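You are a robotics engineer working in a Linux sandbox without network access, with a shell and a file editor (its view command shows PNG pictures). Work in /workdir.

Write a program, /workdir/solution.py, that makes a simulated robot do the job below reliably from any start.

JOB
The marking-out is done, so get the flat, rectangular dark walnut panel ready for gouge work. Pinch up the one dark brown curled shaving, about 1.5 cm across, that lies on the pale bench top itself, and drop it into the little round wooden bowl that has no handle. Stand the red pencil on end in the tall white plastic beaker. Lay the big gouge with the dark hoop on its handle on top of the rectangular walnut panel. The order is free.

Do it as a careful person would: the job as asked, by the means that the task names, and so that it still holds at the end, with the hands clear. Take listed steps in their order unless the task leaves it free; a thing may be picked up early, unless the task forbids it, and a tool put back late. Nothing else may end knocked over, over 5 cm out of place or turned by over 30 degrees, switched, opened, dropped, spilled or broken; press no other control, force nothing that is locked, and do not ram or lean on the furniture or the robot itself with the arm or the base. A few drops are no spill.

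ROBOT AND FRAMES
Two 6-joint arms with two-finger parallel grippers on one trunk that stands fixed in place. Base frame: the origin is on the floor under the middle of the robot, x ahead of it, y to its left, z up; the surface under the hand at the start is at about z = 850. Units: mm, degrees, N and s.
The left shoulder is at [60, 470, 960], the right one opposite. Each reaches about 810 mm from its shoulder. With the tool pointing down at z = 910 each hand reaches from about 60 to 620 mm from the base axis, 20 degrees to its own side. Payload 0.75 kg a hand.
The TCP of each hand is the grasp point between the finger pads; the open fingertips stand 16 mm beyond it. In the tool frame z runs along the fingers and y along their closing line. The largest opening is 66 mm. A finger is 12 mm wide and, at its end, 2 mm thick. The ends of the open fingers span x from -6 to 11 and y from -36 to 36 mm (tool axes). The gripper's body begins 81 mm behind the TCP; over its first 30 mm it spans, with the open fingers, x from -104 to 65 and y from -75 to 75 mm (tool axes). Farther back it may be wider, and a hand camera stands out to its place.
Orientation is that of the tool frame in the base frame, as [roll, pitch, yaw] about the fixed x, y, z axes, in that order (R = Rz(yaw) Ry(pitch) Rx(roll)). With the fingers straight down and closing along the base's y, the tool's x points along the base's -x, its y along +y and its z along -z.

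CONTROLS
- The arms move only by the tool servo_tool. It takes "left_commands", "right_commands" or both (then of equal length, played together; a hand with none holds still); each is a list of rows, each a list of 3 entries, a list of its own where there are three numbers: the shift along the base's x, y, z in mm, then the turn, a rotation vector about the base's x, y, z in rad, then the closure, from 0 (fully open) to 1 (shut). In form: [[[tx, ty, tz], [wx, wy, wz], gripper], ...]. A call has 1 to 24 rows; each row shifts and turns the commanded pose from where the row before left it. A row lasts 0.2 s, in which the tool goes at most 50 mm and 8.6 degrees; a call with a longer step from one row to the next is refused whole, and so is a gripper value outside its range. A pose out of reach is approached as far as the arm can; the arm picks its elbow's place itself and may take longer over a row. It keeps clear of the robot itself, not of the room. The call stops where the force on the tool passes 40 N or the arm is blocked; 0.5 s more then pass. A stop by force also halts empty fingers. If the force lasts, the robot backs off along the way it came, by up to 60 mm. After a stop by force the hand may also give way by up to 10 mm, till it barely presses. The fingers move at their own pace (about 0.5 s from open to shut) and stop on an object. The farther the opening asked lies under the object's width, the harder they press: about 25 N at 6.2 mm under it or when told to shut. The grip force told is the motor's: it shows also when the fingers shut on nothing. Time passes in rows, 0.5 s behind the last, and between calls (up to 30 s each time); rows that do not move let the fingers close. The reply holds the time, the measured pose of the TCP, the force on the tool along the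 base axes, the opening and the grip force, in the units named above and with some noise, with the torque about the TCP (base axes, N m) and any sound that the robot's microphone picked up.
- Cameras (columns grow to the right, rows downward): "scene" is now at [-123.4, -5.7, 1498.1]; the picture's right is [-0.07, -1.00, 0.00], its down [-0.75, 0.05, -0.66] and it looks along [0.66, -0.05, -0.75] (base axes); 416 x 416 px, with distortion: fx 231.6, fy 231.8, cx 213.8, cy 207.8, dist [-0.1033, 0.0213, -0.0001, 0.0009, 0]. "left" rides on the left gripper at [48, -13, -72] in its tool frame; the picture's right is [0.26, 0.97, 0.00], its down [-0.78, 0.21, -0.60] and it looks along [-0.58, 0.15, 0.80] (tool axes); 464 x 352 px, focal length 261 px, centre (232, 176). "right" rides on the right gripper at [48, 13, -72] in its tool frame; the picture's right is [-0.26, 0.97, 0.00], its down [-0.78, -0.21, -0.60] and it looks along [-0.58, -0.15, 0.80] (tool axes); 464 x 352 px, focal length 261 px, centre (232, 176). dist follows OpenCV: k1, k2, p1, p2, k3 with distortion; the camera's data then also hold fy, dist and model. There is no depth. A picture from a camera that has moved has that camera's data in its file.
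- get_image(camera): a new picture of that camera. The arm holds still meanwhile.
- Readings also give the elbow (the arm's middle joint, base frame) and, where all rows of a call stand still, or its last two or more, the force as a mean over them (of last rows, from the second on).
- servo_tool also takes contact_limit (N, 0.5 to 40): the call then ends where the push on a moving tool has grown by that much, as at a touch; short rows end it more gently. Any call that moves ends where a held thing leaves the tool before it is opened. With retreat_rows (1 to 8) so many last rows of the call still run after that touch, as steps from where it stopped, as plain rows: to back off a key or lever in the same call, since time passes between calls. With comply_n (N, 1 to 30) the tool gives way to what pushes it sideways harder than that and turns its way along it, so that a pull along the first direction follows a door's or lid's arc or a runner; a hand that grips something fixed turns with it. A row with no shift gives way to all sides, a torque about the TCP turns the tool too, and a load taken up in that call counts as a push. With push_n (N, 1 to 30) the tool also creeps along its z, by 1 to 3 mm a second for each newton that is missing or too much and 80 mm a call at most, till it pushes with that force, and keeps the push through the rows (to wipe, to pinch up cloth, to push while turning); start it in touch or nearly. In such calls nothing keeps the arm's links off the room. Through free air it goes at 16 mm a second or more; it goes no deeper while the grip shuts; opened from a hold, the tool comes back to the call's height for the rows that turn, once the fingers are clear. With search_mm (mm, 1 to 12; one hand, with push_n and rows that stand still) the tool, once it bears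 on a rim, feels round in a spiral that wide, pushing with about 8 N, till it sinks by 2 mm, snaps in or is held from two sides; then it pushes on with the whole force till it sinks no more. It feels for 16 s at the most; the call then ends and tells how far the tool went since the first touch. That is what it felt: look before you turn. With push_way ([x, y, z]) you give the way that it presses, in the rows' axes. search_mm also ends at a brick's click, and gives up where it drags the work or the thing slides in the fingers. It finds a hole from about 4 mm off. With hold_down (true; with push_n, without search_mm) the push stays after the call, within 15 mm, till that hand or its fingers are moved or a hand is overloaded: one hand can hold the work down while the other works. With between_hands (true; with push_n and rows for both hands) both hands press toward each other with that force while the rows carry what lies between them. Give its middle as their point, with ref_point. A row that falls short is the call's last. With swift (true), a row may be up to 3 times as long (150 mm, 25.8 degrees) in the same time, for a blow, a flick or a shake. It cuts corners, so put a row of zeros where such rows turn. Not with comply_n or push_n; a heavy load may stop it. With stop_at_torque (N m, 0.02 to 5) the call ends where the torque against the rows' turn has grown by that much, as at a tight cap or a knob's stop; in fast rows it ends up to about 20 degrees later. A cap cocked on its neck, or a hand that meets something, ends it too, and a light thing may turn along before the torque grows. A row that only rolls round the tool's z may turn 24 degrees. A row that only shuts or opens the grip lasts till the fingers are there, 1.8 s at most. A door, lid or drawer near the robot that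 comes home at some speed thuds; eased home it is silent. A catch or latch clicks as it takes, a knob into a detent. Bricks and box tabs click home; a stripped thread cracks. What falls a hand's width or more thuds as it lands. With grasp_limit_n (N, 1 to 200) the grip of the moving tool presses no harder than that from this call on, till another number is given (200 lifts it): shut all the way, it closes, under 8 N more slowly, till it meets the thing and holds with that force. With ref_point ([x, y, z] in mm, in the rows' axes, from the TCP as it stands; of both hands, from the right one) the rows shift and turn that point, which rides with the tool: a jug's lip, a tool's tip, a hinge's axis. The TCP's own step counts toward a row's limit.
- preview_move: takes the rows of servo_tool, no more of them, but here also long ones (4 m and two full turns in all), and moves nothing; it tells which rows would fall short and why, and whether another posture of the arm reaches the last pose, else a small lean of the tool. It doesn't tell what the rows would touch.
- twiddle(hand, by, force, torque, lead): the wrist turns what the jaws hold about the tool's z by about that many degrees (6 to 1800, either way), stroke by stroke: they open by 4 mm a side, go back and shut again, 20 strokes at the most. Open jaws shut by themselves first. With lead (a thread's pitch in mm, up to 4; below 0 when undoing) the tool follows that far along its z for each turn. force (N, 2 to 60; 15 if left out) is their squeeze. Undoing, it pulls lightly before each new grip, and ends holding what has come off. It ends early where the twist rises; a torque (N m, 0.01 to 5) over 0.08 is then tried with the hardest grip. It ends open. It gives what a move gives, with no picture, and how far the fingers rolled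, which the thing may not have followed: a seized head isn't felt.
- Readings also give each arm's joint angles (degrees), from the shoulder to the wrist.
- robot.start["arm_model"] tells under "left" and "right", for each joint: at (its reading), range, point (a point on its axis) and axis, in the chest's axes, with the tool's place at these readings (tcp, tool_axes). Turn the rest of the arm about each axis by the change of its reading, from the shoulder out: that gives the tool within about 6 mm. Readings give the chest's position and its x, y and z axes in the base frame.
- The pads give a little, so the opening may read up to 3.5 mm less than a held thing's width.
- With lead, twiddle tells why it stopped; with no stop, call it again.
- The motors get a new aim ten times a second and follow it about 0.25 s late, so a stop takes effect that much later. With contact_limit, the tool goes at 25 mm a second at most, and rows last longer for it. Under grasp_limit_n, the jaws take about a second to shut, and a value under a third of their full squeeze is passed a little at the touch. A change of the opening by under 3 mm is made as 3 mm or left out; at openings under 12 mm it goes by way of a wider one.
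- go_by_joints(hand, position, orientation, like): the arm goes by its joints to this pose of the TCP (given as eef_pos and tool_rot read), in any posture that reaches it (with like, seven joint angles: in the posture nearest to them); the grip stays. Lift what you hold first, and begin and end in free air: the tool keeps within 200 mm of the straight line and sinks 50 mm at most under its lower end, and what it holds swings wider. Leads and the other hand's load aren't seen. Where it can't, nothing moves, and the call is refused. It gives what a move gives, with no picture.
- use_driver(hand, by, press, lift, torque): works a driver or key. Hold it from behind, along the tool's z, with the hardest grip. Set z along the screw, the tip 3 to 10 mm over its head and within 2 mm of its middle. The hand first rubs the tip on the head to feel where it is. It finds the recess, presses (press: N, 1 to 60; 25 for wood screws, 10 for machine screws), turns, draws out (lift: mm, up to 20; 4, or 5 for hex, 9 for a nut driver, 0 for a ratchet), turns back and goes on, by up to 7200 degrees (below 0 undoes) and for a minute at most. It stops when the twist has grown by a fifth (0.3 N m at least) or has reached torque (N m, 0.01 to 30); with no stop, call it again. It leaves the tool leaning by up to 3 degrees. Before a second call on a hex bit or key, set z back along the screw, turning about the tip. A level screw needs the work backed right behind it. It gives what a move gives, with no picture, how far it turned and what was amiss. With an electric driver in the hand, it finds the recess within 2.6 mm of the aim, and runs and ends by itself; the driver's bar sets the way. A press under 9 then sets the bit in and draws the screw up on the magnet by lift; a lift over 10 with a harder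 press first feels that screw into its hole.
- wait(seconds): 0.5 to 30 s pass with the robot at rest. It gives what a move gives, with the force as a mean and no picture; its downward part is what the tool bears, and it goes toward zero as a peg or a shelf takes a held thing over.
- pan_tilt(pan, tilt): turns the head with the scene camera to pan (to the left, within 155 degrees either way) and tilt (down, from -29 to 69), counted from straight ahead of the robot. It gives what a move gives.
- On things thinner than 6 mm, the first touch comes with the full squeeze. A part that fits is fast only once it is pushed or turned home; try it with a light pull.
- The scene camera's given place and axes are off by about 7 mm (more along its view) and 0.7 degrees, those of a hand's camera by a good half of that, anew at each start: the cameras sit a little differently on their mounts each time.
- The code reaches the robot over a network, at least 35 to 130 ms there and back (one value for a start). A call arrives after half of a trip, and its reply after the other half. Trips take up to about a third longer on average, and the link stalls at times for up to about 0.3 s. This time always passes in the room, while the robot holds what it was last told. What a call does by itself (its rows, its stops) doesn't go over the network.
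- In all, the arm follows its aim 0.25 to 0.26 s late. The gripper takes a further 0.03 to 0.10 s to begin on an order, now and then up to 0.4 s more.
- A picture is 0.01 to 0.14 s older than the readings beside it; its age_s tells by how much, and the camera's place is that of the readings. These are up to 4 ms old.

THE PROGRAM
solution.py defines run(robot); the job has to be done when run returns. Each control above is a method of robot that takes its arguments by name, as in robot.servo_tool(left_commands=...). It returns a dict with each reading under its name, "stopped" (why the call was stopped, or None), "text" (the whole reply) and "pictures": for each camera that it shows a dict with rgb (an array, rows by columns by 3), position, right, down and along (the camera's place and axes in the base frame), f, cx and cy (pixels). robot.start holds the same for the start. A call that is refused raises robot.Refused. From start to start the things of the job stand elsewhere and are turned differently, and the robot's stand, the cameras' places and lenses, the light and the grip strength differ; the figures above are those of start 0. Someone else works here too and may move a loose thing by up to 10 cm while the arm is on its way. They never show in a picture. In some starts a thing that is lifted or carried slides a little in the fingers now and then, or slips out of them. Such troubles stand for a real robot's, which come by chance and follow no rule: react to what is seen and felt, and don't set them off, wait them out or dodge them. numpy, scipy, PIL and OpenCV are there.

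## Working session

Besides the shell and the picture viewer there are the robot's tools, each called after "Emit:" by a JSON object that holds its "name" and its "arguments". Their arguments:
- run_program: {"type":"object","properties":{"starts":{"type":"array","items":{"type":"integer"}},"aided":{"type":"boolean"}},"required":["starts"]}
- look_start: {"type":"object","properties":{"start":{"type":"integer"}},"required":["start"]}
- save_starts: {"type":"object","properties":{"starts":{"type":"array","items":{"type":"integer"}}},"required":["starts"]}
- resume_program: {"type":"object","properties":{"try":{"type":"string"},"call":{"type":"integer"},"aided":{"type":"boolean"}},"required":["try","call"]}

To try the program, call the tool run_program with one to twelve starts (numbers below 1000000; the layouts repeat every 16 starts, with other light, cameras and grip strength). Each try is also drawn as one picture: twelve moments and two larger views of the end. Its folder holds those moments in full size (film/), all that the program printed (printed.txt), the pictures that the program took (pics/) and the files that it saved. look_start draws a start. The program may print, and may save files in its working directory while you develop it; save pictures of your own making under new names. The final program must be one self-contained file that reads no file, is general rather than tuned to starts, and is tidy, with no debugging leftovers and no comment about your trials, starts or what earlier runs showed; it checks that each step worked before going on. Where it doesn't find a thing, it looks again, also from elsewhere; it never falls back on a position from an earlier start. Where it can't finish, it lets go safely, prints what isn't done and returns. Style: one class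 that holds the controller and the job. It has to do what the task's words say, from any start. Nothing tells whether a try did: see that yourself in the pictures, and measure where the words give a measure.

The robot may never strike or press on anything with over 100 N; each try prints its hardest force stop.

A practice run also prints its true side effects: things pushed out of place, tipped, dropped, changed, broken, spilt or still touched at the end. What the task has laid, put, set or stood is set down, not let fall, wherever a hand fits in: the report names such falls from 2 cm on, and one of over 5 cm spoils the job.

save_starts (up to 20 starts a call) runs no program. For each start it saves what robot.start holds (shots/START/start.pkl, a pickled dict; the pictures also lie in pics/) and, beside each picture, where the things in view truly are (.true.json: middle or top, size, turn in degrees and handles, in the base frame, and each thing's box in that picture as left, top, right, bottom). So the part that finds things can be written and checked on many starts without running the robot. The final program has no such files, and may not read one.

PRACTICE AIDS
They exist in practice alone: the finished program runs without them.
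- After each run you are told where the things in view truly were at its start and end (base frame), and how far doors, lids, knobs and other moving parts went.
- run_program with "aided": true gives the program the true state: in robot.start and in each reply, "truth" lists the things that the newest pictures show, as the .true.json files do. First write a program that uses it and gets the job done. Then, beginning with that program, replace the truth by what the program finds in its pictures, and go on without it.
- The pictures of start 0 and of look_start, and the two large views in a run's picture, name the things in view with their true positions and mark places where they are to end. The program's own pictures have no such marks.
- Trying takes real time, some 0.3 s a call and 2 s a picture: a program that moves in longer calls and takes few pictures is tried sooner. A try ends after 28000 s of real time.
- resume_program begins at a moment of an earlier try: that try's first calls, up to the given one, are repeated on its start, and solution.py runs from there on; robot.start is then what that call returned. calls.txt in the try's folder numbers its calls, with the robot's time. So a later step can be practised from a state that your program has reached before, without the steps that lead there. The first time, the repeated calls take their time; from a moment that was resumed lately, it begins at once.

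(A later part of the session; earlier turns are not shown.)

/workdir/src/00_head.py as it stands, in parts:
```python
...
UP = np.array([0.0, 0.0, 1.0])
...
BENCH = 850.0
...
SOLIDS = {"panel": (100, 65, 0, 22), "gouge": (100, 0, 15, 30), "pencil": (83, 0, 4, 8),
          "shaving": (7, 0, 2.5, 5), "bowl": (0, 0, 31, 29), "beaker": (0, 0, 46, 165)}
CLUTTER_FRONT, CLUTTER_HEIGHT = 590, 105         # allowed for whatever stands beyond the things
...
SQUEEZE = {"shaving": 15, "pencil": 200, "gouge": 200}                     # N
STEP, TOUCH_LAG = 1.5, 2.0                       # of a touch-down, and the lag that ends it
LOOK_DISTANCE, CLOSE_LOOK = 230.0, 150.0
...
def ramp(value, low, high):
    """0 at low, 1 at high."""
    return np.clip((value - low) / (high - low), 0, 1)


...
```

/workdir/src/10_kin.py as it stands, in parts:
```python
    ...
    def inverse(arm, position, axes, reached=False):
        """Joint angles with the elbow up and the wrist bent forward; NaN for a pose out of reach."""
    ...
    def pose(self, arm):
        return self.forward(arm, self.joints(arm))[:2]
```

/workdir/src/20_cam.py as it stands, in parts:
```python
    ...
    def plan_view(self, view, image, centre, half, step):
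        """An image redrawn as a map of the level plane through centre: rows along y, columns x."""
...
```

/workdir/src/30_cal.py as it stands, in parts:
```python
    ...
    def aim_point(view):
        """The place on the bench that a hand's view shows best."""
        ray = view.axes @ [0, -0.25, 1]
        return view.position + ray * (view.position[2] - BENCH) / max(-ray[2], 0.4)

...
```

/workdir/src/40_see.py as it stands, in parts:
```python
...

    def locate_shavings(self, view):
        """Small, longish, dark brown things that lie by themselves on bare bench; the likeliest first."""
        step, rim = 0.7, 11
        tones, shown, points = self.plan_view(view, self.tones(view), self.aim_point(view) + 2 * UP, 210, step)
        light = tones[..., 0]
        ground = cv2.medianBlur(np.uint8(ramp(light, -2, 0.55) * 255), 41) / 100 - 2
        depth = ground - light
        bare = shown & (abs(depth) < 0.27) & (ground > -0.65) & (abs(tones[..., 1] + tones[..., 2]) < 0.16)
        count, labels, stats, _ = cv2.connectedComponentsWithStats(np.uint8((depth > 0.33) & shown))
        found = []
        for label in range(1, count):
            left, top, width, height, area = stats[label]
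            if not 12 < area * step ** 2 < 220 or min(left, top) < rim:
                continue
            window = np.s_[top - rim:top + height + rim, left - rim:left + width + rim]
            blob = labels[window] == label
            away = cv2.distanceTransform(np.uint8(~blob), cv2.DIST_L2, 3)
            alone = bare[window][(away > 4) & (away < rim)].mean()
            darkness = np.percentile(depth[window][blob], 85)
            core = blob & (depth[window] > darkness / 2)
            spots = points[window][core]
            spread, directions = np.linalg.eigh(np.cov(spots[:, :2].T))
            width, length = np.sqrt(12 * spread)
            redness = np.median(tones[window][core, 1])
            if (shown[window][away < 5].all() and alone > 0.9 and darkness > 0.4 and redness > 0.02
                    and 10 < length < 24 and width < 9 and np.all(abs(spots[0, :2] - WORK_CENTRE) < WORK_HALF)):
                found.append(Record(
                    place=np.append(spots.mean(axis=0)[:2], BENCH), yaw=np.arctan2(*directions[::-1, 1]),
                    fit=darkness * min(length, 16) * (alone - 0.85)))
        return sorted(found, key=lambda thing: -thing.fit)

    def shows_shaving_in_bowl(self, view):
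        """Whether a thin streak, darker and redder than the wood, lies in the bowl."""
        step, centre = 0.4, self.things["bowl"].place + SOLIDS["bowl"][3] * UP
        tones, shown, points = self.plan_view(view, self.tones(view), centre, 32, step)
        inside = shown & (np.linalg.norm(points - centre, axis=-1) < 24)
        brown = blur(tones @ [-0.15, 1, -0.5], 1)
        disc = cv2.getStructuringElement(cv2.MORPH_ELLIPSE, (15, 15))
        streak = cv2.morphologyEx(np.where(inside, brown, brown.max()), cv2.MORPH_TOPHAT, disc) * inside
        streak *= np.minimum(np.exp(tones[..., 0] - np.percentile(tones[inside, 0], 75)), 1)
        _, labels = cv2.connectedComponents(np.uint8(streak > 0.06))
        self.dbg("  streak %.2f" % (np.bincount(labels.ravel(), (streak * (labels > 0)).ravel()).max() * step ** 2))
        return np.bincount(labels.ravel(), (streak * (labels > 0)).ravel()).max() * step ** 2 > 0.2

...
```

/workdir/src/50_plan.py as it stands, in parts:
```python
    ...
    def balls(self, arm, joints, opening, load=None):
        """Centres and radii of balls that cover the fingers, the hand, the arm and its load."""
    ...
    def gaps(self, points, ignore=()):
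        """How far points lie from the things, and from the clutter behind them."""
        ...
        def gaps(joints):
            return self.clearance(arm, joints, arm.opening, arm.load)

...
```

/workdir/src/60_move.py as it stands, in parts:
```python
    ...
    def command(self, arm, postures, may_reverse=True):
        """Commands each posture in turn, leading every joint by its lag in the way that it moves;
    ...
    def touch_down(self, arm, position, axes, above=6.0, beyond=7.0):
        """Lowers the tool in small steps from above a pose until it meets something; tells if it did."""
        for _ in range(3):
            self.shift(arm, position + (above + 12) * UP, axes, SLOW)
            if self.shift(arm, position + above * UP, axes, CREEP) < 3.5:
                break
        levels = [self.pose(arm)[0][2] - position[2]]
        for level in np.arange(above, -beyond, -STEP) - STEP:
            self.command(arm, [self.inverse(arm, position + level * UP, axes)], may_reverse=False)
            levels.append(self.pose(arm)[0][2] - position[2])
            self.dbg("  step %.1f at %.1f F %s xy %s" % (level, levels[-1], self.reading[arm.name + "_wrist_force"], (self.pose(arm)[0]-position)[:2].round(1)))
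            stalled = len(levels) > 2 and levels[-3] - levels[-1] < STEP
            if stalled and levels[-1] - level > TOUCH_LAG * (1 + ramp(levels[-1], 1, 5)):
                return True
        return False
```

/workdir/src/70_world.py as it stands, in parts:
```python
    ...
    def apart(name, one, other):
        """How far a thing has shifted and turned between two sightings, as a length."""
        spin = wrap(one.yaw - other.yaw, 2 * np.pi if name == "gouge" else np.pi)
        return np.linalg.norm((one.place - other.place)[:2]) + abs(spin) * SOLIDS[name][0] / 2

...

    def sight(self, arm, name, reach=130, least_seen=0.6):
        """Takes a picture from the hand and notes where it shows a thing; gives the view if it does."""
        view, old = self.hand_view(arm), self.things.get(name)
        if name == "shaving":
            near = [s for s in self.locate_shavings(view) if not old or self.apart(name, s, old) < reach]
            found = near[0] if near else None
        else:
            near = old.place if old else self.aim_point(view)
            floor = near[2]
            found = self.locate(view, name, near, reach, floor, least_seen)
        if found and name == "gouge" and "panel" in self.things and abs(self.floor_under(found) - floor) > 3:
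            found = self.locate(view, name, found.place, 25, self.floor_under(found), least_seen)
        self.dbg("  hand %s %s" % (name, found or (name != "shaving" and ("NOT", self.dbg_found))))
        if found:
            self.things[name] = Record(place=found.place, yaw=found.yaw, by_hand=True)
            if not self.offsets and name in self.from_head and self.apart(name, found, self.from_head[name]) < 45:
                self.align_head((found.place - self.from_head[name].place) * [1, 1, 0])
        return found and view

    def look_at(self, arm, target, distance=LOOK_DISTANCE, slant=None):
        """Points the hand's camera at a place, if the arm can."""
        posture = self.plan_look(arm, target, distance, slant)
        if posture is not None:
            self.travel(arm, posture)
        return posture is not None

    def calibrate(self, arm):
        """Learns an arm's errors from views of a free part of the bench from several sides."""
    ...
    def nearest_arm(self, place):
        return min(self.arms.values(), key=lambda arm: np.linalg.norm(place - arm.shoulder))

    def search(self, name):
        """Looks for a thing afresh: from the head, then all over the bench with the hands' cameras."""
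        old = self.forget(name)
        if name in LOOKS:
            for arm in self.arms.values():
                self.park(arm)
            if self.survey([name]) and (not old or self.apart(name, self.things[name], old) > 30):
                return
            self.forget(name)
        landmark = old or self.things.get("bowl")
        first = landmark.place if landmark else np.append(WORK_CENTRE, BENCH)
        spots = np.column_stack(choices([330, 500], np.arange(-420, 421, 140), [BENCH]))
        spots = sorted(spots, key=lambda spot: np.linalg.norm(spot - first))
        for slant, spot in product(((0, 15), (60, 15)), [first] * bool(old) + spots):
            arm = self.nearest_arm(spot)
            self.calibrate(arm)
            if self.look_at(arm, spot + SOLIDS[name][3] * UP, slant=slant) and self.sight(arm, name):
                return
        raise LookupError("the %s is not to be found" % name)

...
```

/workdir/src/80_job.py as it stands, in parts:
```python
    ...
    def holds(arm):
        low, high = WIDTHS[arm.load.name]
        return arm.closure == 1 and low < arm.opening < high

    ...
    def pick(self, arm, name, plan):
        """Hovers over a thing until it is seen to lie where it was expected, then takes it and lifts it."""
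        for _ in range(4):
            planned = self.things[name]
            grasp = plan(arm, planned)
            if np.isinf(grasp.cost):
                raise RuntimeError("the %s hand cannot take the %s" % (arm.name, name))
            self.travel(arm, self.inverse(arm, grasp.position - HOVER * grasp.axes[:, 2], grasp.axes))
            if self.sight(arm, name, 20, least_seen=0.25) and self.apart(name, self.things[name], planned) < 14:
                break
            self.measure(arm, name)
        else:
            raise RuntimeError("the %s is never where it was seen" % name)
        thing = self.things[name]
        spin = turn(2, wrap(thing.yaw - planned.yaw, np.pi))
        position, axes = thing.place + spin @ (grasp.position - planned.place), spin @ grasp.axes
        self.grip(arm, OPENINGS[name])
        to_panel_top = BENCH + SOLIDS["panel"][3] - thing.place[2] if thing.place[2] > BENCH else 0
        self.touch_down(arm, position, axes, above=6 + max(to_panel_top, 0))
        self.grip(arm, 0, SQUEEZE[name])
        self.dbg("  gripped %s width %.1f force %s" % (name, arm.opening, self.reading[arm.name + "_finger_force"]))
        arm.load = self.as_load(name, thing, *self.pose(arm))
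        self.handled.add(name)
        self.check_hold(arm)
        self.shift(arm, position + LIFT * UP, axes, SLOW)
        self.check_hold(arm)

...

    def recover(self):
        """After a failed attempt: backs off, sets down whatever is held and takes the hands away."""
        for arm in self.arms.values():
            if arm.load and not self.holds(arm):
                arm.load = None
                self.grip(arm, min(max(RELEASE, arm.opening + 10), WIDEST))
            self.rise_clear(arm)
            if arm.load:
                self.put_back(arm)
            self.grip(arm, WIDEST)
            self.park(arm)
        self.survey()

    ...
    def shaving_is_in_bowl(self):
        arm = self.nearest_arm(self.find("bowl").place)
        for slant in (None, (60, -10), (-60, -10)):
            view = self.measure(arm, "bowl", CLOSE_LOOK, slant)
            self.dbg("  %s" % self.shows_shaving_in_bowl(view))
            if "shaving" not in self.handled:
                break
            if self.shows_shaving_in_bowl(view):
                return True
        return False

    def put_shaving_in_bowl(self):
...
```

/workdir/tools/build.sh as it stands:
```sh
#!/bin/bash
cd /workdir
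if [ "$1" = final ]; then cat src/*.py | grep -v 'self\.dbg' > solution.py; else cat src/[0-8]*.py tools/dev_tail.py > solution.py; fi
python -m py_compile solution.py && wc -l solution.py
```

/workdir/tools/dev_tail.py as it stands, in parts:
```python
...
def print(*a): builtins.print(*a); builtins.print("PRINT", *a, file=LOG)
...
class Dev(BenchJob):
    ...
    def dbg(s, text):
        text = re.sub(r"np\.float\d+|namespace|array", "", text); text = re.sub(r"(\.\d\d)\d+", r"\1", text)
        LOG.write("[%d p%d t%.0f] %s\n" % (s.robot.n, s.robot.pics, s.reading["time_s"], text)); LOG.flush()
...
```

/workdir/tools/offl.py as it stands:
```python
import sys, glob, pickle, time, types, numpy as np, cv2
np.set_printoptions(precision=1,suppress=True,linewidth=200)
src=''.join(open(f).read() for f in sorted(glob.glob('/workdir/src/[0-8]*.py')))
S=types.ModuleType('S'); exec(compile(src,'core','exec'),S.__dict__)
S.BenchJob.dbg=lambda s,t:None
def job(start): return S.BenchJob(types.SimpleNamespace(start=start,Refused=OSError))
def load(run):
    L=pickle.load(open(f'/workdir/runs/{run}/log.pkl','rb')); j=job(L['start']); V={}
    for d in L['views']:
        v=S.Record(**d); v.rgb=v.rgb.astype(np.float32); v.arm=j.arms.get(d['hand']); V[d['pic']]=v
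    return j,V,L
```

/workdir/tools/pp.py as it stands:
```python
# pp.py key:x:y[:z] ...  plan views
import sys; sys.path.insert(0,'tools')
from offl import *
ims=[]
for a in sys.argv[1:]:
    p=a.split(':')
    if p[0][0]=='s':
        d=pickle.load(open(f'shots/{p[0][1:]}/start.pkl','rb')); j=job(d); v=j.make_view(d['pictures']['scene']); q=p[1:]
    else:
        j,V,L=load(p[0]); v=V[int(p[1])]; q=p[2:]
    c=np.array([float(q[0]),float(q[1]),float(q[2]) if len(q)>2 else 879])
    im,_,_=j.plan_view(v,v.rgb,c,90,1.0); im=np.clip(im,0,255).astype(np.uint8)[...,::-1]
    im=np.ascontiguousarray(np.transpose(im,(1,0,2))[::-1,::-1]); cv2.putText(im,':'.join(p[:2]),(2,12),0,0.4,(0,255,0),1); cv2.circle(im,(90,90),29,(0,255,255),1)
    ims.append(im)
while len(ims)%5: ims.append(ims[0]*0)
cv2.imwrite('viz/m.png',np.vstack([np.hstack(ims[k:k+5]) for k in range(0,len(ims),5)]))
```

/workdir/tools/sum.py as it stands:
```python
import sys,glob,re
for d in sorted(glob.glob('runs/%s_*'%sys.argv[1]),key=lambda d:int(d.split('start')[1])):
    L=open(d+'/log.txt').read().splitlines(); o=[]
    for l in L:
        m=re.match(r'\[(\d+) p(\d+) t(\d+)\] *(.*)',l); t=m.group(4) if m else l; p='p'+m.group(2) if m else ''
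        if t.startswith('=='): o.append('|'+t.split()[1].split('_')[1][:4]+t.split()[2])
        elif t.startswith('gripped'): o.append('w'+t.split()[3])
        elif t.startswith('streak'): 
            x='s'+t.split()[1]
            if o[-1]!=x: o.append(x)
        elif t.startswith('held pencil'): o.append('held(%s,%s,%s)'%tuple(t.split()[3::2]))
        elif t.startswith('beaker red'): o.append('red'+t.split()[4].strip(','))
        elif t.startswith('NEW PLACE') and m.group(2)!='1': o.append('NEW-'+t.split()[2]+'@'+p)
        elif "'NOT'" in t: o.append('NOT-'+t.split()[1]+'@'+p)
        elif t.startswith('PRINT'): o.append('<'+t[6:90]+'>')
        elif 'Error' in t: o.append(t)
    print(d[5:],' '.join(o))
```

Emit:
{"name": "run_program", "arguments": {"starts": [2,3,5,6,8,9], "aided": true}}

```text
start 2: the program ran to its end; ended at 298 s after 154 calls; force stops 0; side effects: none; picture: runs/015_start2/film.png
truly, at the start (base frame, mm): small wooden bowl middle [609.0, 265.0, 864.0], turned 9.0 degrees; pencil middle [326.0, -116.0, 854.0], turned -78.0 degrees; white plastic beaker middle [402.0, -283.0, 933.0], turned -17.0 degrees; hooped carving gouge middle [544.0, 15.0, 863.0], turned -89.0 degrees; walnut panel middle [410.0, 87.0, 861.0], turned 96.0 degrees
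truly, at the end (base frame, mm): small wooden bowl middle [609.0, 265.0, 864.0], turned 9.0 degrees; white plastic beaker middle [402.0, -283.0, 933.0], turned -17.0 degrees; hooped carving gouge middle [410.0, 82.0, 885.0], turned -94.0 degrees; walnut panel middle [410.0, 87.0, 861.0], turned 96.0 degrees
truly, parts that move: clamp release lever turns from 0 (shut) to 18 (open) degrees: -0 at the start, -0 to -0 on the way, -0 at the end; sliding clamp jaw slides from -88 (shut) to 85 (open) mm: -0.5 at the start, -0.5 to -0.5 on the way, -0.5 at the end; vice handle turns from 0 (shut) to 6300 (open) degrees: 3734 at the start, 3734 to 3734 on the way, 3734 at the end; vice jaw slides from 0 (shut) to 70 (open) mm: 41.5 at the start, 41.5 to 41.5 on the way, 41.5 at the end; clamp trigger turns from 0 (shut) to 18 (open) degrees: -0 at the start, -0 to -0 on the way, -0 at the end
All done.
calls 154 pics 34 time 297.7 cpu 35

start 3: the program ran to its end; ended at 320 s after 149 calls; force stops 0; side effects: none; picture: runs/015_start3/film.png
truly, at the start (base frame, mm): small wooden bowl middle [507.0, 252.0, 864.0], turned -49.0 degrees; pencil middle [400.0, -76.0, 854.0], turned -154.0 degrees; white plastic beaker middle [404.0, -238.0, 933.0], turned 95.0 degrees; hooped carving gouge middle [570.0, -2.0, 863.0], turned 88.0 degrees; walnut panel middle [321.0, 138.0, 861.0], turned -114.0 degrees
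truly, at the end (base frame, mm): curled shaving middle [505.0, 251.0, 858.0], turned 154.0 degrees; small wooden bowl middle [507.0, 252.0, 864.0], turned -49.0 degrees; white plastic beaker middle [404.0, -238.0, 933.0], turned 95.0 degrees; hooped carving gouge middle [316.0, 141.0, 885.0], turned 55.0 degrees; walnut panel middle [321.0, 139.0, 861.0], turned -114.0 degrees
truly, parts that move: vice handle turns from 0 (shut) to 6300 (open) degrees: 3734 at the start, 3734 to 3734 on the way, 3734 at the end; vice jaw slides from 0 (shut) to 70 (open) mm: 41.5 at the start, 41.5 to 41.5 on the way, 41.5 at the end; clamp release lever turns from 0 (shut) to 18 (open) degrees: -0 at the start, -0 to -0 on the way, -0 at the end; sliding clamp jaw slides from -88 (shut) to 85 (open) mm: -0.5 at the start, -0.5 to -0.5 on the way, -0.5 at the end; clamp trigger turns from 0 (shut) to 18 (open) degrees: -0 at the start, -0 to -0 on the way, -0 at the end
All done.
calls 149 pics 31 time 319.9 cpu 30

start 5: the program ran to its end; ended at 316 s after 152 calls; force stops 0; side effects: none; picture: runs/015_start5/film.png
truly, at the start (base frame, mm): small wooden bowl middle [527.0, 409.0, 864.0], turned 173.0 degrees; pencil middle [359.0, -67.0, 854.0], turned -157.0 degrees; white plastic beaker middle [382.0, -195.0, 933.0], turned 25.0 degrees; hooped carving gouge middle [548.0, 48.0, 863.0], turned -90.0 degrees; walnut panel middle [332.0, 128.0, 861.0], turned 155.0 degrees
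truly, at the end (base frame, mm): small wooden bowl middle [527.0, 409.0, 864.0], turned 172.0 degrees; white plastic beaker middle [337.0, -280.0, 933.0], turned 20.0 degrees; hooped carving gouge middle [342.0, 132.0, 886.0], turned -25.0 degrees; walnut panel middle [332.0, 128.0, 861.0], turned 155.0 degrees; drill plug middle [650.0, 470.0, 905.0], turned 0.0 degrees
truly, parts that move: sliding clamp jaw slides from -88 (shut) to 85 (open) mm: -0.5 at the start, -0.5 to -0.5 on the way, -0.5 at the end; vice handle turns from 0 (shut) to 6300 (open) degrees: 3734 at the start, 3734 to 3734 on the way, 3734 at the end; vice jaw slides from 0 (shut) to 70 (open) mm: 41.5 at the start, 41.5 to 41.5 on the way, 41.5 at the end; clamp release lever turns from 0 (shut) to 18 (open) degrees: -0 at the start, -0 to -0 on the way, -0 at the end; clamp trigger turns from 0 (shut) to 18 (open) degrees: -0 at the start, -0 to -0 on the way, -0 at the end
All done.
calls 152 pics 34 time 315.8 cpu 35

start 6: the program ran to its end; ended at 1037 s after 454 calls; force stops 1, the hardest at 40 N; side effects: none; picture: runs/015_start6/film.png
truly, at the start (base frame, mm): small wooden bowl middle [548.0, 301.0, 864.0], turned -74.0 degrees; pencil middle [264.0, -25.0, 854.0], turned 84.0 degrees; white plastic beaker middle [439.0, -146.0, 933.0], turned 153.0 degrees; hooped carving gouge middle [569.0, 65.0, 863.0], turned 98.0 degrees; walnut panel middle [422.0, 97.0, 861.0], turned 66.0 degrees
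truly, at the end (base frame, mm): small wooden bowl middle [548.0, 301.0, 864.0], turned -75.0 degrees; white plastic beaker middle [439.0, -146.0, 933.0], turned 153.0 degrees; hooped carving gouge middle [421.0, 98.0, 885.0], turned 65.0 degrees; walnut panel middle [421.0, 97.0, 861.0], turned 66.0 degrees
truly, parts that move: sliding clamp jaw slides from -88 (shut) to 85 (open) mm: -0.5 at the start, -0.5 to -0.5 on the way, -0.5 at the end; clamp release lever turns from 0 (shut) to 18 (open) degrees: -0 at the start, -0 to -0 on the way, -0 at the end; vice handle turns from 0 (shut) to 6300 (open) degrees: 3734 at the start, 3734 to 3734 on the way, 3734 at the end; vice jaw slides from 0 (shut) to 70 (open) mm: 41.5 at the start, 41.5 to 41.5 on the way, 41.5 at the end; clamp trigger turns from 0 (shut) to 18 (open) degrees: -0 at the start, -0 to -0 on the way, -0 at the end
A step failed: the left arm was stopped: stopped in row 21 (left hand): the held thing left the tool; the commanded pose is now the measured one
A step failed: the left hand cannot see the shaving
A step failed: the left arm was stopped: stopped in row 1 (left hand): the force on the tool passed its limit at 40 N (the readings are from after the stop); the commanded pose is now the measured one
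All done.
calls 454 pics 130 time 1037.0 cpu 166

start 8: the program ran to its end; ended at 378 s after 182 calls; force stops 1, the hardest at 40 N; side effects: none; picture: runs/015_start8/film.png
truly, at the start (base frame, mm): small wooden bowl middle [520.0, 382.0, 864.0], turned -62.0 degrees; pencil middle [321.0, -97.0, 854.0], turned 171.0 degrees; white plastic beaker middle [431.0, -215.0, 933.0], turned -71.0 degrees; hooped carving gouge middle [557.0, 76.0, 863.0], turned 109.0 degrees; walnut panel middle [401.0, 101.0, 861.0], turned -93.0 degrees
truly, at the end (base frame, mm): small wooden bowl middle [520.0, 382.0, 864.0], turned -62.0 degrees; white plastic beaker middle [434.0, -262.0, 933.0], turned -69.0 degrees; hooped carving gouge middle [416.0, 98.0, 886.0], turned 81.0 degrees; walnut panel middle [401.0, 101.0, 861.0], turned -92.0 degrees; drill plug middle [650.0, 470.0, 905.0], turned 0.0 degrees
truly, parts that move: sliding clamp jaw slides from -88 (shut) to 85 (open) mm: -0.5 at the start, -0.5 to -0.5 on the way, -0.5 at the end; vice handle turns from 0 (shut) to 6300 (open) degrees: 3734 at the start, 3734 to 3734 on the way, 3734 at the end; vice jaw slides from 0 (shut) to 70 (open) mm: 41.5 at the start, 41.5 to 41.5 on the way, 41.5 at the end; clamp release lever turns from 0 (shut) to 18 (open) degrees: -0 at the start, -0 to -0 on the way, -0 at the end; clamp trigger turns from 0 (shut) to 18 (open) degrees: -0 at the start, -0 to -0 on the way, -0 at the end
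A step failed: the right arm was stopped: stopped in row 1 (right hand): the force on the tool passed its limit at 40 N (the readings are from after the stop); the commanded pose is now the measured one
All done.
calls 182 pics 41 time 378.0 cpu 45

start 9: the program ran to its end; ended at 566 s after 279 calls; force stops 3, the hardest at 40 N; side effects: none; picture: runs/015_start9/film.png
truly, at the start (base frame, mm): small wooden bowl middle [512.0, 346.0, 864.0], turned 52.0 degrees; pencil middle [278.0, -82.0, 854.0], turned -113.0 degrees; white plastic beaker middle [434.0, -345.0, 933.0], turned -113.0 degrees; hooped carving gouge middle [532.0, -95.0, 863.0], turned -89.0 degrees; walnut panel middle [420.0, 2.0, 861.0], turned 91.0 degrees; one-hand bar clamp middle [631.0, -315.0, 789.0], turned 10.0 degrees
truly, at the end (base frame, mm): small wooden bowl middle [520.0, 434.0, 864.0], turned 56.0 degrees; white plastic beaker middle [434.0, -345.0, 933.0], turned -113.0 degrees; hooped carving gouge middle [425.0, 6.0, 887.0], turned -89.0 degrees; walnut panel middle [419.0, 2.0, 861.0], turned 91.0 degrees
truly, parts that move: vice handle turns from 0 (shut) to 6300 (open) degrees: 3734 at the start, 3734 to 3734 on the way, 3734 at the end; vice jaw slides from 0 (shut) to 70 (open) mm: 41.5 at the start, 41.5 to 41.5 on the way, 41.5 at the end; sliding clamp jaw slides from -88 (shut) to 85 (open) mm: -0.5 at the start, -0.5 to -0.5 on the way, -0.5 at the end; clamp release lever turns from 0 (shut) to 18 (open) degrees: -0 at the start, -0 to -0 on the way, -0 at the end; clamp trigger turns from 0 (shut) to 18 (open) degrees: -0 at the start, -0 to -0 on the way, -0 at the end
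A step failed: the left arm was stopped: stopped in row 1 (left hand): the force on the tool passed its limit at 40 N (the readings are from after the stop); the commanded pose is now the measured one
A step failed: the right arm was stopped: stopped in row 1 (right hand): the force on the tool passed its limit at 40 N (the readings are from after the stop); the commanded pose is now the measured one
A step failed: the right arm was stopped: stopped in row 1 (right hand): the force on the tool passed its limit at 40 N (the readings are from after the stop); the commanded pose is now the measured one
All done.
calls 279 pics 61 time 565.5 cpu 82
```

```bash
cd /workdir; python tools/sum.py 015
```

```text
015_start2 |shav0 s0.00 w2.9 |shav1 s0.86 |penc0 red0 w6.6 held(1.00,0.5,4) |penc1 red197 |goug0 w27.6 |goug1 <All done.> <calls 154 pics 34 time 297.7 cpu 35>
015_start3 |shav0 s0.03 w3.3 |shav1 s1.66 |penc0 red0 w6.3 held(1.00,0.5,-2) |penc1 red200 |goug0 w28.2 |goug1 NEW-gouge@p31 <All done.> <calls 149 pics 31 time 319.9 cpu 30>
015_start5 |shav0 s0.00 w3.3 |shav1 s1.99 |penc0 red0 w6.3 held(0.95,2.0,2) |penc1 red221 |goug0 w28.1 |goug1 <All done.> <calls 152 pics 34 time 315.8 cpu 35>
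015_start6 |shav0 s0.00 w3.4 <A step failed: the left arm was stopped: stopped in row 21 (left hand): the held thi> |shav1 s0.00 <A step failed: the left hand cannot see the shaving> |shav2 s0.00 <A step failed: the left arm was stopped: stopped in row 1 (left hand): the force on > |shav3 s0.00 w3.4 |shav4 s0.96 |penc0 red0 w6.5 held(1.00,0.5,8) |penc1 red210 |goug0 w27.8 |goug1 |shav0 s0.82 |penc0 red206 |goug0 <All done.> <calls 454 pics 130 time 1037.0 cpu 166>
015_start8 |shav0 s0.01 w3.5 |shav1 s1.35 |penc0 red0 <A step failed: the right arm was stopped: stopped in row 1 (right hand): the force o> NEW-beaker@p22 |penc1 red0 w5.9 held(1.00,0.5,16) |penc2 red206 |goug0 w28.0 |goug1 |shav0 s1.51 |penc0 red214 |goug0 <All done.> <calls 182 pics 41 time 378.0 cpu 45>
015_start9 |shav0 NOT-bowl@p6 NEW-bowl@p7 s0.00 <A step failed: the left arm was stopped: stopped in row 1 (left hand): the force on > |shav1 s0.00 w4.2 |shav2 s0.00 s1.59 |penc0 red0 w5.8 <A step failed: the right arm was stopped: stopped in row 1 (right hand): the force o> |penc1 red0 <A step failed: the right arm was stopped: stopped in row 1 (right hand): the force o> |penc2 red0 w5.9 held(1.00,0.5,-8) |penc3 red262 |goug0 w27.8 |goug1 |shav0 s0.20 |penc0 red275 |goug0 <All done.> <calls 279 pics 61 time 565.5 cpu 82>
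```

```bash
cd /workdir; for s in 6 8 9; do echo "--- $s"; grep -B5 -A1 "STOP" runs/015_start$s/log.txt | cut -c1-230; done
```

```text
--- 6
[31 p10 t59]   step -1.5 at -0.8 F [1.4, -0.6, 6.0] xy [0.2 0.5]
[32 p10 t60]   step -3.0 at -1.0 F [0.9, -0.9, 9.1] xy [0.3 0.5]
[33 p10 t61]   step -4.5 at -1.1 F [1.0, -1.5, 13.9] xy [0.4 0.4]
[34 p10 t64]   gripped shaving width 3.4 force 17.1
[35 p10 t67]   shift miss [ 1.3 -1.4  0.2]
   STOP {'left_eef_pos': [551.4, 299.5, 966.6], 'left_wrist_force': [9.2, -3.0, 4.1], 'left_width': 0.0, 'left_finger_force': 26.0, 'right_eef_pos': [281.1, -499.9, 1156.9], 'right_wrist_force': [0.2, -0.3, -0.5], 'right_width': 6
PRINT A step failed: the left arm was stopped: stopped in row 21 (left hand): the held thing left the tool; the commanded pose is now the measured one
--
[289 p101 t678]   step 1.5 at 1.1 F [2.0, -1.5, 5.3] xy [0.6 0.4]
[290 p101 t679]   step 0.0 at -0.3 F [-1.3, 0.3, 5.2] xy [0.7 0.6]
[291 p101 t680]   step -1.5 at -1.1 F [2.8, -0.8, 8.9] xy [0.9 0.6]
[292 p101 t681]   step -3.0 at -1.2 F [7.2, -3.3, 12.6] xy [1.1 0.6]
[293 p101 t681]   step -4.5 at -1.2 F [9.1, -4.0, 14.8] xy [1.3 0.6]
   STOP {'left_eef_pos': [530.2, 254.6, 866.6], 'left_wrist_force': [6.2, -2.1, 2.8], 'left_mean force': [3.67, -2.15, 16.14], 'left_width': 4.3, 'left_finger_force': 1.0, 'right_eef_pos': [272.3, -483.5, 1159.9], 'right_wrist_for
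PRINT A step failed: the left arm was stopped: stopped in row 1 (left hand): the force on the tool passed its limit at 40 N (the readings are from after the stop); the commanded pose is now the measured one
--- 8
[67 p21 t141]   step 4.5 at 4.3 F [1.0, 2.9, 6.3] xy [-0.1  0.8]
[68 p21 t142]   step 3.0 at 2.8 F [1.3, 1.7, 6.6] xy [0.4 0.5]
[69 p21 t143]   step 1.5 at 1.9 F [0.1, 2.7, 7.3] xy [0.  0.7]
[70 p21 t144]   step 0.0 at 1.8 F [-0.6, -0.2, 8.2] xy [0.  0.8]
[71 p21 t144]   step -1.5 at 1.8 F [-2.2, -1.0, 12.2] xy [0.1 1. ]
   STOP {'left_eef_pos': [273.3, 484.2, 1171.3], 'left_wrist_force': [-2.9, -1.5, -5.6], 'left_mean force': [1.83, -0.01, 0.15], 'left_width': 65.8, 'left_finger_force': 0.1, 'right_eef_pos': [234.1, -84.1, 861.1], 'right_wrist_fo
PRINT A step failed: the right arm was stopped: stopped in row 1 (right hand): the force on the tool passed its limit at 40 N (the readings are from after the stop); the commanded pose is now the measured one
--- 9
[37 p15 t72]   step 3.0 at 3.2 F [1.6, -1.5, 7.0] xy [-0.2 -0.1]
[38 p15 t73]   step 1.5 at 2.0 F [1.8, -0.5, 5.5] xy [0.4 0.6]
[39 p15 t74]   step 0.0 at 0.2 F [1.6, -1.6, 6.7] xy [0.6 0.6]
[40 p15 t74]   step -1.5 at -0.1 F [2.0, -0.5, 9.3] xy [0.7 0.6]
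[41 p15 t75]   step -3.0 at -0.2 F [1.3, -0.9, 15.2] xy [0.9 0.5]
   STOP {'left_eef_pos': [379.5, 293.7, 866.1], 'left_wrist_force': [-0.8, 2.0, 4.0], 'left_mean force': [-0.79, 0.81, 18.65], 'left_width': 5.0, 'left_finger_force': 0.0, 'right_eef_pos': [281.6, -500.3, 1156.2], 'right_wrist_for
PRINT A step failed: the left arm was stopped: stopped in row 1 (left hand): the force on the tool passed its limit at 40 N (the readings are from after the stop); the commanded pose is now the measured one
--
[135 p36 t259]   step 4.5 at 4.3 F [2.0, 1.2, 6.5] xy [-1.5  1.1]
[136 p36 t260]   step 3.0 at 3.2 F [1.3, 1.1, 7.2] xy [-1.8  0.8]
[137 p36 t260]   step 1.5 at 2.4 F [2.7, 1.2, 9.5] xy [-1.7  0.5]
[138 p36 t261]   step 0.0 at 2.4 F [0.1, -2.3, 12.4] xy [-1.6  0.6]
[139 p36 t262]   step -1.5 at 2.4 F [0.0, -3.9, 15.4] xy [-1.4  0.6]
   STOP {'left_eef_pos': [291.6, 505.6, 1161.8], 'left_wrist_force': [0.6, 0.5, 0.2], 'left_mean force': [0.79, 0.34, 0.36], 'left_width': 65.9, 'left_finger_force': 0.1, 'right_eef_pos': [276.5, -161.1, 865.3], 'right_wrist_force
PRINT A step failed: the right arm was stopped: stopped in row 1 (right hand): the force on the tool passed its limit at 40 N (the readings are from after the stop); the commanded pose is now the measured one
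--
[161 p41 t313]   step 4.5 at 5.0 F [-4.6, -5.8, 4.7] xy [0.4 0.7]
[162 p41 t314]   step 3.0 at 3.4 F [-5.7, -5.4, 4.4] xy [0.5 1. ]
[163 p41 t315]   step 1.5 at 2.4 F [-5.1, -5.4, 6.6] xy [0.8 1.5]
[164 p41 t316]   step 0.0 at 2.3 F [-2.2, -3.8, 7.1] xy [1.7 2.2]
[165 p41 t316]   step -1.5 at 2.3 F [-3.8, -6.2, 9.4] xy [1.8 2.3]
   STOP {'left_eef_pos': [291.6, 505.5, 1162.0], 'left_wrist_force': [-0.3, 0.9, 0.0], 'left_mean force': [-0.16, 0.18, 0.46], 'left_width': 65.9, 'left_finger_force': 0.1, 'right_eef_pos': [279.1, -157.0, 865.6], 'right_wrist_for
PRINT A step failed: the right arm was stopped: stopped in row 1 (right hand): the force on the tool passed its limit at 40 N (the readings are from after the stop); the commanded pose is now the measured one
```

```bash
cd /workdir; grep -h "STOP" runs/015_start[89]/log.txt | grep -o "'right_width.*" | cut -c1-120; grep -v 'shift miss\|  step \|  head\|STOP' runs/015_start6/log.txt | awk '/shaving_in_bowl 1/{f=1} f' | grep -v "False" | cut -c1-120 | head -30
```

```text
'right_width': 19.6, 'right_finger_force': 0.0, 'chest position': [-0.2, -0.1, 960.1]}
'right_width': 65.9, 'right_finger_force': 0.0, 'chest position': [-0.3, 0.0, 960.0]}
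'right_width': 12.6, 'right_finger_force': 0.1, 'chest position': [-0.2, 0.0, 960.0]}
'right_width': 18.7, 'right_finger_force': 0.0, 'chest position': [-0.1, 0.1, 960.0]}
[43 p11 t89] == put_shaving_in_bowl 1
[46 p12 t100]   hand bowl (fit=(0.82), place=([548., 307., 850.]), yaw=(0.0), seen=(1.0))
[46 p12 t100]       vs truth bowl [0. 6.] 74.0 z [850.0, 879.0]
[46 p12 t100]   streak 0.00
[46 p12 t100]   streak 0.00
[50 p13 t112]   hand bowl (fit=(0.68), place=([546., 306., 850.]), yaw=(0.0), seen=(1.0))
[50 p13 t112]       vs truth bowl [-2.  5.] 74.0 z [850.0, 879.0]
[50 p13 t112]   streak 0.00
[50 p13 t112]   streak 0.00
[53 p14 t120]   hand bowl (fit=(0.61), place=([547., 308., 850.]), yaw=(0.0), seen=(1.0))
[53 p14 t120]       vs truth bowl [-1.  7.] 74.0 z [850.0, 879.0]
[53 p14 t120]   streak 0.00
[53 p14 t120]   streak 0.00
[83 p28 t184]   cal right target [ 400.  -376.2  850. ] ties 6 errors [-0.   0.  -0.1 -4.8 -0.9 -3.  -3.1 -0.   4.3]
[129 p46 t277]   hand shaving (place=([ 641.9, -109.1,  850. ]), yaw=(1.42), fit=(0.55))
[129 p46 t277]       vs truth shaving [ 108.9 -372.1] -11.2 z [850.0, 855.0]
[168 p58 t391]   hand shaving (place=([532.7, 266.2, 850. ]), yaw=(1.76), fit=(0.69))
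[168 p58 t391]       vs truth shaving [-0.3  3.2] 8.4 z [850.0, 855.0]
[235 p86 t538]   hand shaving (place=([ 640.9, -110.2,  850. ]), yaw=(1.30), fit=(0.27))
[235 p86 t538]       vs truth shaving [ 107.9 -373.2] -18.0 z [850.0, 855.0]
[256 p92 t604]   hand shaving (place=([532.4, 266.5, 850. ]), yaw=(1.75), fit=(0.96))
[256 p92 t604]       vs truth shaving [-0.6  3.5] 7.8 z [850.0, 855.0]
PRINT A step failed: the left hand cannot see the shaving
[260 p93 t612] == put_shaving_in_bowl 2
[263 p94 t622]   hand bowl (fit=(0.83), place=([547., 307., 850.]), yaw=(0.0), seen=(1.0))
[263 p94 t622]       vs truth bowl [-1.  6.] 74.0 z [850.0, 879.0]
[263 p94 t622]   streak 0.00
[263 p94 t622]   streak 0.00
[267 p95 t635]   hand bowl (fit=(0.67), place=([546., 306., 850.]), yaw=(0.0), seen=(1.0))
[267 p95 t635]       vs truth bowl [-2.  5.] 74.0 z [850.0, 879.0]
```

```bash
cd /workdir; sed -i 's/c,90,1.0)/c,45,0.5)/; s/; cv2.circle(im,(90,90),29,(0,255,255),1)//' tools/pp.py; python tools/pp.py 015_start6:12:533:266:852 015_start6:13:533:266:852 015_start6:58:533:266:852 015_start6:59:533:266:852 015_start6:46:642:-109:852
```

```text
(no output)
```

View /workdir/viz/m.png

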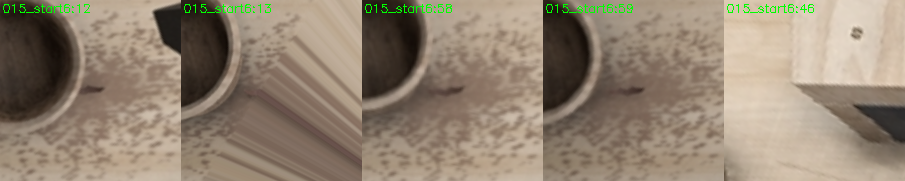

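```bash
cd /workdir; python - <<'E'
p='src/40_see.py'; s=open(p).read()
a=s.index('    def locate_shavings'); b=s.index('    def shows_shaving_in_bowl')
s=s[:a]+'''    def locate_shavings(self, view):
        """Small, longish, dark brown things on the bench, each with how much it is like the shaving."""
        step, rim = 0.7, 11
        tones, shown, points = self.plan_view(view, self.tones(view), self.aim_point(view) + 2 * UP, 210, step)
        light = tones[..., 0]
        ground = cv2.medianBlur(np.uint8(ramp(light, -2, 0.55) * 255), 25) / 100 - 2
        depth = ground - light
        bare = shown & (abs(depth) < 0.27) & (ground > -0.95) & (abs(tones[..., 1] + tones[..., 2]) < 0.2)
        count, labels, stats, _ = cv2.connectedComponentsWithStats(np.uint8((depth > 0.27) & shown))
        found = []
        for label in range(1, count):
            left, top, width, height, area = stats[label]
            if not 10 < area * step ** 2 < 220 or min(left, top) < rim:
                continue
            window = np.s_[top - rim:top + height + rim, left - rim:left + width + rim]
            blob = labels[window] == label
            away = cv2.distanceTransform(np.uint8(~blob), cv2.DIST_L2, 3)
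            alone = bare[window][(away > 3) & (away < rim)].mean()
            darkness = np.percentile(depth[window][blob], 85)
            core = blob & (depth[window] > darkness / 2)
            spots = points[window][core]
            spread, directions = np.linalg.eigh(np.cov(spots[:, :2].T))
            width, length = np.sqrt(12 * abs(spread))
            redness = np.median(tones[window][core, 1]) - np.median(tones[window][away > 3, 1])
            fit = (ramp(alone, 0.65, 0.97) * ramp(darkness, 0.25, 0.5) * ramp(redness, 0, 0.05)
                   * ramp(length, 7, 13) * ramp(length, 26, 20) * ramp(width, 10, 5))
            if fit > 0.02 and shown[window][away < 4].all() and spots[:, 0].max() < CLUTTER_FRONT + 20:
                self.dbg_feat = (alone, darkness, length, width, redness)
                found.append(Record(place=np.append(spots.mean(axis=0)[:2], BENCH),
                                    yaw=np.arctan2(*directions[::-1, 1]), fit=fit, dbg=self.dbg_feat))
        return sorted(found, key=lambda thing: -thing.fit)

'''+s[b:]
open(p,'w').write(s)
E
cat > tools/t_shav.py <<'E'
import sys,os; sys.path.insert(0,'tools')
from offl import *
np.set_printoptions(precision=2)
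T=[];F=[];M=[]
for run in sorted(os.listdir('runs')):
    if not os.path.exists(f'runs/{run}/log.pkl') or run<sys.argv[1] or run=='014_start0': continue
    j,V,L=load(run)
    t=None
    for k,v in V.items():
        if not v.hand or not v.arms[v.hand]['cal'] or v.opening<60: continue
        t=v.truth.get('curled shaving'); t=t and np.array(t['centre'])
        if t is not None and t[2]>855: t=None
        j.things={n:S.Record(**x) for n,x in v.things.items()}; hit=False
        for f in j.locate_shavings(v):
            g=j.gaps(f.place,('shaving',))
            if t is not None and np.hypot(*(f.place[:2]-t[:2]))<18: T.append((f.fit,run,k,g,f.dbg)); hit=True
            else: F.append((f.fit,run,k,g,f.dbg,f.place[:2].round()))
print('true',len(T),np.percentile([x[0] for x in T],[0,5,25,50]))
for x in sorted(T,key=lambda x:x[0])[:14]: print('  T %.2f %s:%d gap %.0f'%x[:4],np.array(x[4]))
print('false',len(F))
for x in sorted(F,key=lambda x:-x[0])[:8]: print('  F %.2f %s:%d gap %.0f'%x[:4],np.array(x[4]),x[5])
for x in sorted([x for x in F if x[3]>3],key=lambda x:-x[0])[:10]: print('  Ffree %.2f %s:%d gap %.0f'%x[:4],np.array(x[4]),x[5])
print([(x[2],round(float(x[0]),2)) for x in T if x[1]=='015_start6'])
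E
time python tools/t_shav.py 013
```

```text
true 91 [0.04 0.11 0.41 1.  ]
  T 0.04 015_start6:36 gap 14 [1.   0.52 7.23 3.19 0.08]
  T 0.08 015_start6:66 gap 15 [1.   0.37 8.04 2.56 0.06]
  T 0.09 015_start6:98 gap 14 [1.   0.61 7.52 2.92 0.07]
  T 0.10 015_start6:64 gap 15 [1.   0.38 8.14 2.72 0.06]
  T 0.10 015_start6:38 gap 14 [0.99 0.43 7.86 3.07 0.06]
  T 0.11 015_start6:19 gap 14 [1.   0.4  8.05 2.94 0.05]
  T 0.14 015_start6:22 gap 15 [0.99 0.36 8.89 2.45 0.05]
  T 0.19 015_start6:52 gap 14 [1.   0.58 8.16 3.32 0.07]
  T 0.20 015_start6:35 gap 13 [1.   0.51 8.2  3.04 0.07]
  T 0.21 015_start6:60 gap 14 [1.   0.59 8.24 2.86 0.08]
  T 0.23 015_start6:37 gap 14 [1.   0.51 8.36 3.04 0.06]
  T 0.23 015_start6:79 gap 14 [1.   0.42 9.01 2.99 0.06]
  T 0.25 015_start6:75 gap 13 [1.   0.56 8.53 3.16 0.07]
  T 0.29 015_start6:16 gap 14 [1.   0.5  8.74 2.97 0.06]
false 97
  F 0.67 014_start1:21 gap 0 [ 0.99  0.72 20.87  6.1   0.73] [259. -59.]
  F 0.57 013_start7:21 gap -3 [ 0.83  0.66 13.33  3.42  0.14] [311.  63.]
  F 0.53 013_start7:19 gap 20 [ 0.85  0.46 13.74  4.43  0.12] [312.  64.]
  F 0.50 015_start2:10 gap 1 [ 0.83  0.62 15.7   5.68  0.18] [466. 187.]
  F 0.49 015_start5:21 gap -1 [ 0.9   0.44 11.94  2.66  0.26] [427. -39.]
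  F 0.40 015_start9:20 gap 22 [ 0.88  0.39 13.41  2.78  0.05] [513. 484.]
  F 0.38 015_start5:14 gap -15 [ 0.97  0.47 11.92  2.    0.03] [526. 418.]
  F 0.36 015_start6:64 gap -3 [ 0.78  0.51 14.19  5.43  0.16] [406. 215.]
  Ffree 0.53 013_start7:19 gap 20 [ 0.85  0.46 13.74  4.43  0.12] [312.  64.]
  Ffree 0.40 015_start9:20 gap 22 [ 0.88  0.39 13.41  2.78  0.05] [513. 484.]
  Ffree 0.35 015_start6:46 gap 88 [ 0.78  0.79 14.29  5.65  0.07] [ 502. -307.]
  Ffree 0.30 015_start2:13 gap 6 [ 0.81  0.77 11.49  6.12  0.2 ] [472. 185.]
  Ffree 0.29 015_start9:30 gap 9 [ 0.88  0.36 12.22  2.8   0.16] [306.  -6.]
  Ffree 0.28 013_start0:20 gap 101 [ 0.75  0.79 16.89  5.29  0.07] [ 489. -246.]
  Ffree 0.27 015_start6:86 gap 89 [ 0.76  0.8  14.38  5.88  0.08] [ 501. -307.]
  Ffree 0.22 015_start6:54 gap 13 [ 0.76  0.7  11.8   5.87  0.09] [ 496. -138.]
  Ffree 0.22 013_start4:50 gap 10 [ 0.8   0.39 21.09  2.71  0.06] [266.  59.]
  Ffree 0.20 015_start6:24 gap 14 [ 0.75  0.7  12.25  6.21  0.09] [ 497. -138.]
[(6, 1.0), (7, 1.0), (8, 1.0), (10, 1.0), (12, 0.38), (15, 0.41), (16, 0.29), (17, 0.32), (18, 0.33), (19, 0.11), (22, 0.14), (35, 0.2), (36, 0.04), (37, 0.23), (38, 0.1), (52, 0.19), (58, 0.47), (59, 0.33), (60, 0.21), (61, 0.51), (62, 0.38), (64, 0.1), (66, 0.08), (75, 0.25), (76, 0.32), (79, 0.23), (92, 0.59), (94, 0.34), (97, 0.39), (98, 0.09), (99, 0.44), (101, 0.4), (103, 0.96), (106, 0.79), (107, 0.87), (109, 1.0)]
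real	0m39.124s
user	0m29.645s
sys	0m3.384s
```

```bash
cd /workdir; python - <<'E'
p='src/40_see.py'; s=open(p).read()
s=s.replace('''            fit = (ramp(alone, 0.65, 0.97) * ramp(darkness, 0.25, 0.5) * ramp(redness, 0, 0.05)
                   * ramp(length, 7, 13) * ramp(length, 26, 20) * ramp(width, 10, 5))
''','''            fit = (ramp(alone, 0.75, 0.98) ** 2 * ramp(darkness, 0.25, 0.5) * ramp(width, 10, 5)
                   * ramp(redness, 0, 0.05) * ramp(redness, 0.35, 0.2) * ramp(length, 5, 11) * ramp(length, 26, 20)
                   * ramp(self.gaps(spots.mean(axis=0), ("shaving",)), -12, 4))
''')
open(p,'w').write(s)
E
python tools/t_shav.py 013 | grep -v "Ffree\|^\[" | awk 'NR<5 || NR>15'
```

```text
true 93 [0.05 0.29 0.66 1.  ]
  T 0.05 015_start6:39 gap 14 [1.   0.35 5.86 2.47 0.05]
  T 0.08 015_start6:80 gap 14 [1.   0.34 6.29 2.62 0.05]
  T 0.24 015_start6:66 gap 15 [1.   0.37 8.04 2.56 0.06]
false 87
  F 0.50 015_start6:42 gap 8 [1.   0.5  7.99 4.01 0.14] [449. -14.]
  F 0.47 015_start9:55 gap 15 [1.   0.51 7.82 4.27 0.11] [ 474. -107.]
  F 0.45 015_start6:82 gap 8 [1.   0.51 7.72 3.76 0.14] [449. -14.]
  F 0.41 015_start6:23 gap 14 [1.   0.54 7.46 4.18 0.13] [450. -25.]
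  F 0.40 013_start4:51 gap 1 [ 1.    0.38 10.4   2.15  0.11] [467.  63.]
  F 0.39 015_start9:56 gap 10 [1.   0.52 7.35 4.28 0.11] [ 477. -107.]
  F 0.39 015_start3:27 gap 26 [0.96 0.57 7.82 4.   0.06] [ 600. -103.]
  F 0.39 015_start6:90 gap 14 [1.   0.54 7.32 4.14 0.13] [450. -25.]
```

```bash
cd /workdir; python - <<'E'
p='src/40_see.py'; s=open(p).read()
s=s.replace('''                self.dbg_feat = (alone, darkness, length, width, redness)
''','').replace("fit=fit, dbg=self.dbg_feat))","fit=fit))").replace("if fit > 0.02 and shown","if fit > 0.15 and shown")
open(p,'w').write(s)

p='src/70_world.py'; s=open(p).read()
s=s.replace('''    def sight(self, arm, name, reach=130, least_seen=0.6):''','''    def sight(self, arm, name, reach=130, least_seen=0.6, likeness=0.0):''')
s=s.replace('''            near = [s for s in self.locate_shavings(view) if not old or self.apart(name, s, old) < reach]
            found = near[0] if near else None
''','''            found = next((thing for thing in self.locate_shavings(view)
                          if thing.fit > likeness and (not old or self.apart(name, thing, old) < reach)), None)
''')
s=s.replace('''        for slant, spot in product(((0, 15), (60, 15)), [first] * bool(old) + spots):
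            arm = self.nearest_arm(spot)
            self.calibrate(arm)
            if self.look_at(arm, spot + SOLIDS[name][3] * UP, slant=slant) and self.sight(arm, name):
                return
''','''        for (yaw, likeness), spot in product(((0, 0.6), (60, 0.3)), [first] * bool(old) + spots):
            arm = self.nearest_arm(spot)
            self.calibrate(arm)
            if self.look_at(arm, spot + SOLIDS[name][3] * UP, slant=(yaw, 15)):
                if self.sight(arm, name, likeness=likeness):
                    return
''')
open(p,'w').write(s)

p='src/60_move.py'; s=open(p).read()
s=s.replace('''        """Lowers the tool in small steps from above a pose until it meets something; tells if it did."""''','''        """Lowers the tool in small steps from above a pose until it meets something, then eases off."""''')
s=s.replace('''                return True
        return False
''','''                self.command(arm, [self.inverse(arm, position + (levels[-1] + EASE) * UP, axes)], may_reverse=False)
                self.dbg("  eased %.1f F %s xy %s" % (self.pose(arm)[0][2] - position[2] - levels[-1], self.reading[arm.name + "_wrist_force"], (self.pose(arm)[0]-position)[:2].round(1)))
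                return True
        return False
''')
open(p,'w').write(s)
p='src/00_head.py'; s=open(p).read()
s=s.replace('''STEP, TOUCH_LAG = 1.5, 2.0                       # of a touch-down, and the lag that ends it''','''STEP, TOUCH_LAG, EASE = 1.5, 2.0, 2.5            # a touch-down's step, the lag that ends it, and its easing off''')
open(p,'w').write(s)

p='src/80_job.py'; s=open(p).read()
s=s.replace('''        self.dbg("  gripped %s width %.1f force %s" % (name, arm.opening, self.reading[arm.name + "_finger_force"]))''','''        self.dbg("  gripped %s width %.1f force %s off %s F %s" % (name, arm.opening, self.reading[arm.name + "_finger_force"], self.pose(arm)[0] - position, self.reading[arm.name + "_wrist_force"]))''')
s=s.replace('''            if arm.load and not self.holds(arm):
                arm.load = None
''','''            if arm.load and not self.holds(arm):
                self.note_fall(arm)
''')
s=s.replace('''    def recover(self):''','''    def note_fall(self, arm):
        """Expects a lost load on the bench, under where it was held."""
        position, axes = self.pose(arm)
        thing = self.things[arm.load.name]
        thing.place = np.append((position + axes @ arm.load.balls[:, :3].mean(axis=0))[:2], BENCH)
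        self.from_head.pop(arm.load.name, None)
        arm.load = None

    def recover(self):''')
open(p,'w').write(s)
E
tools/build.sh
```

```text
1361 solution.py
```

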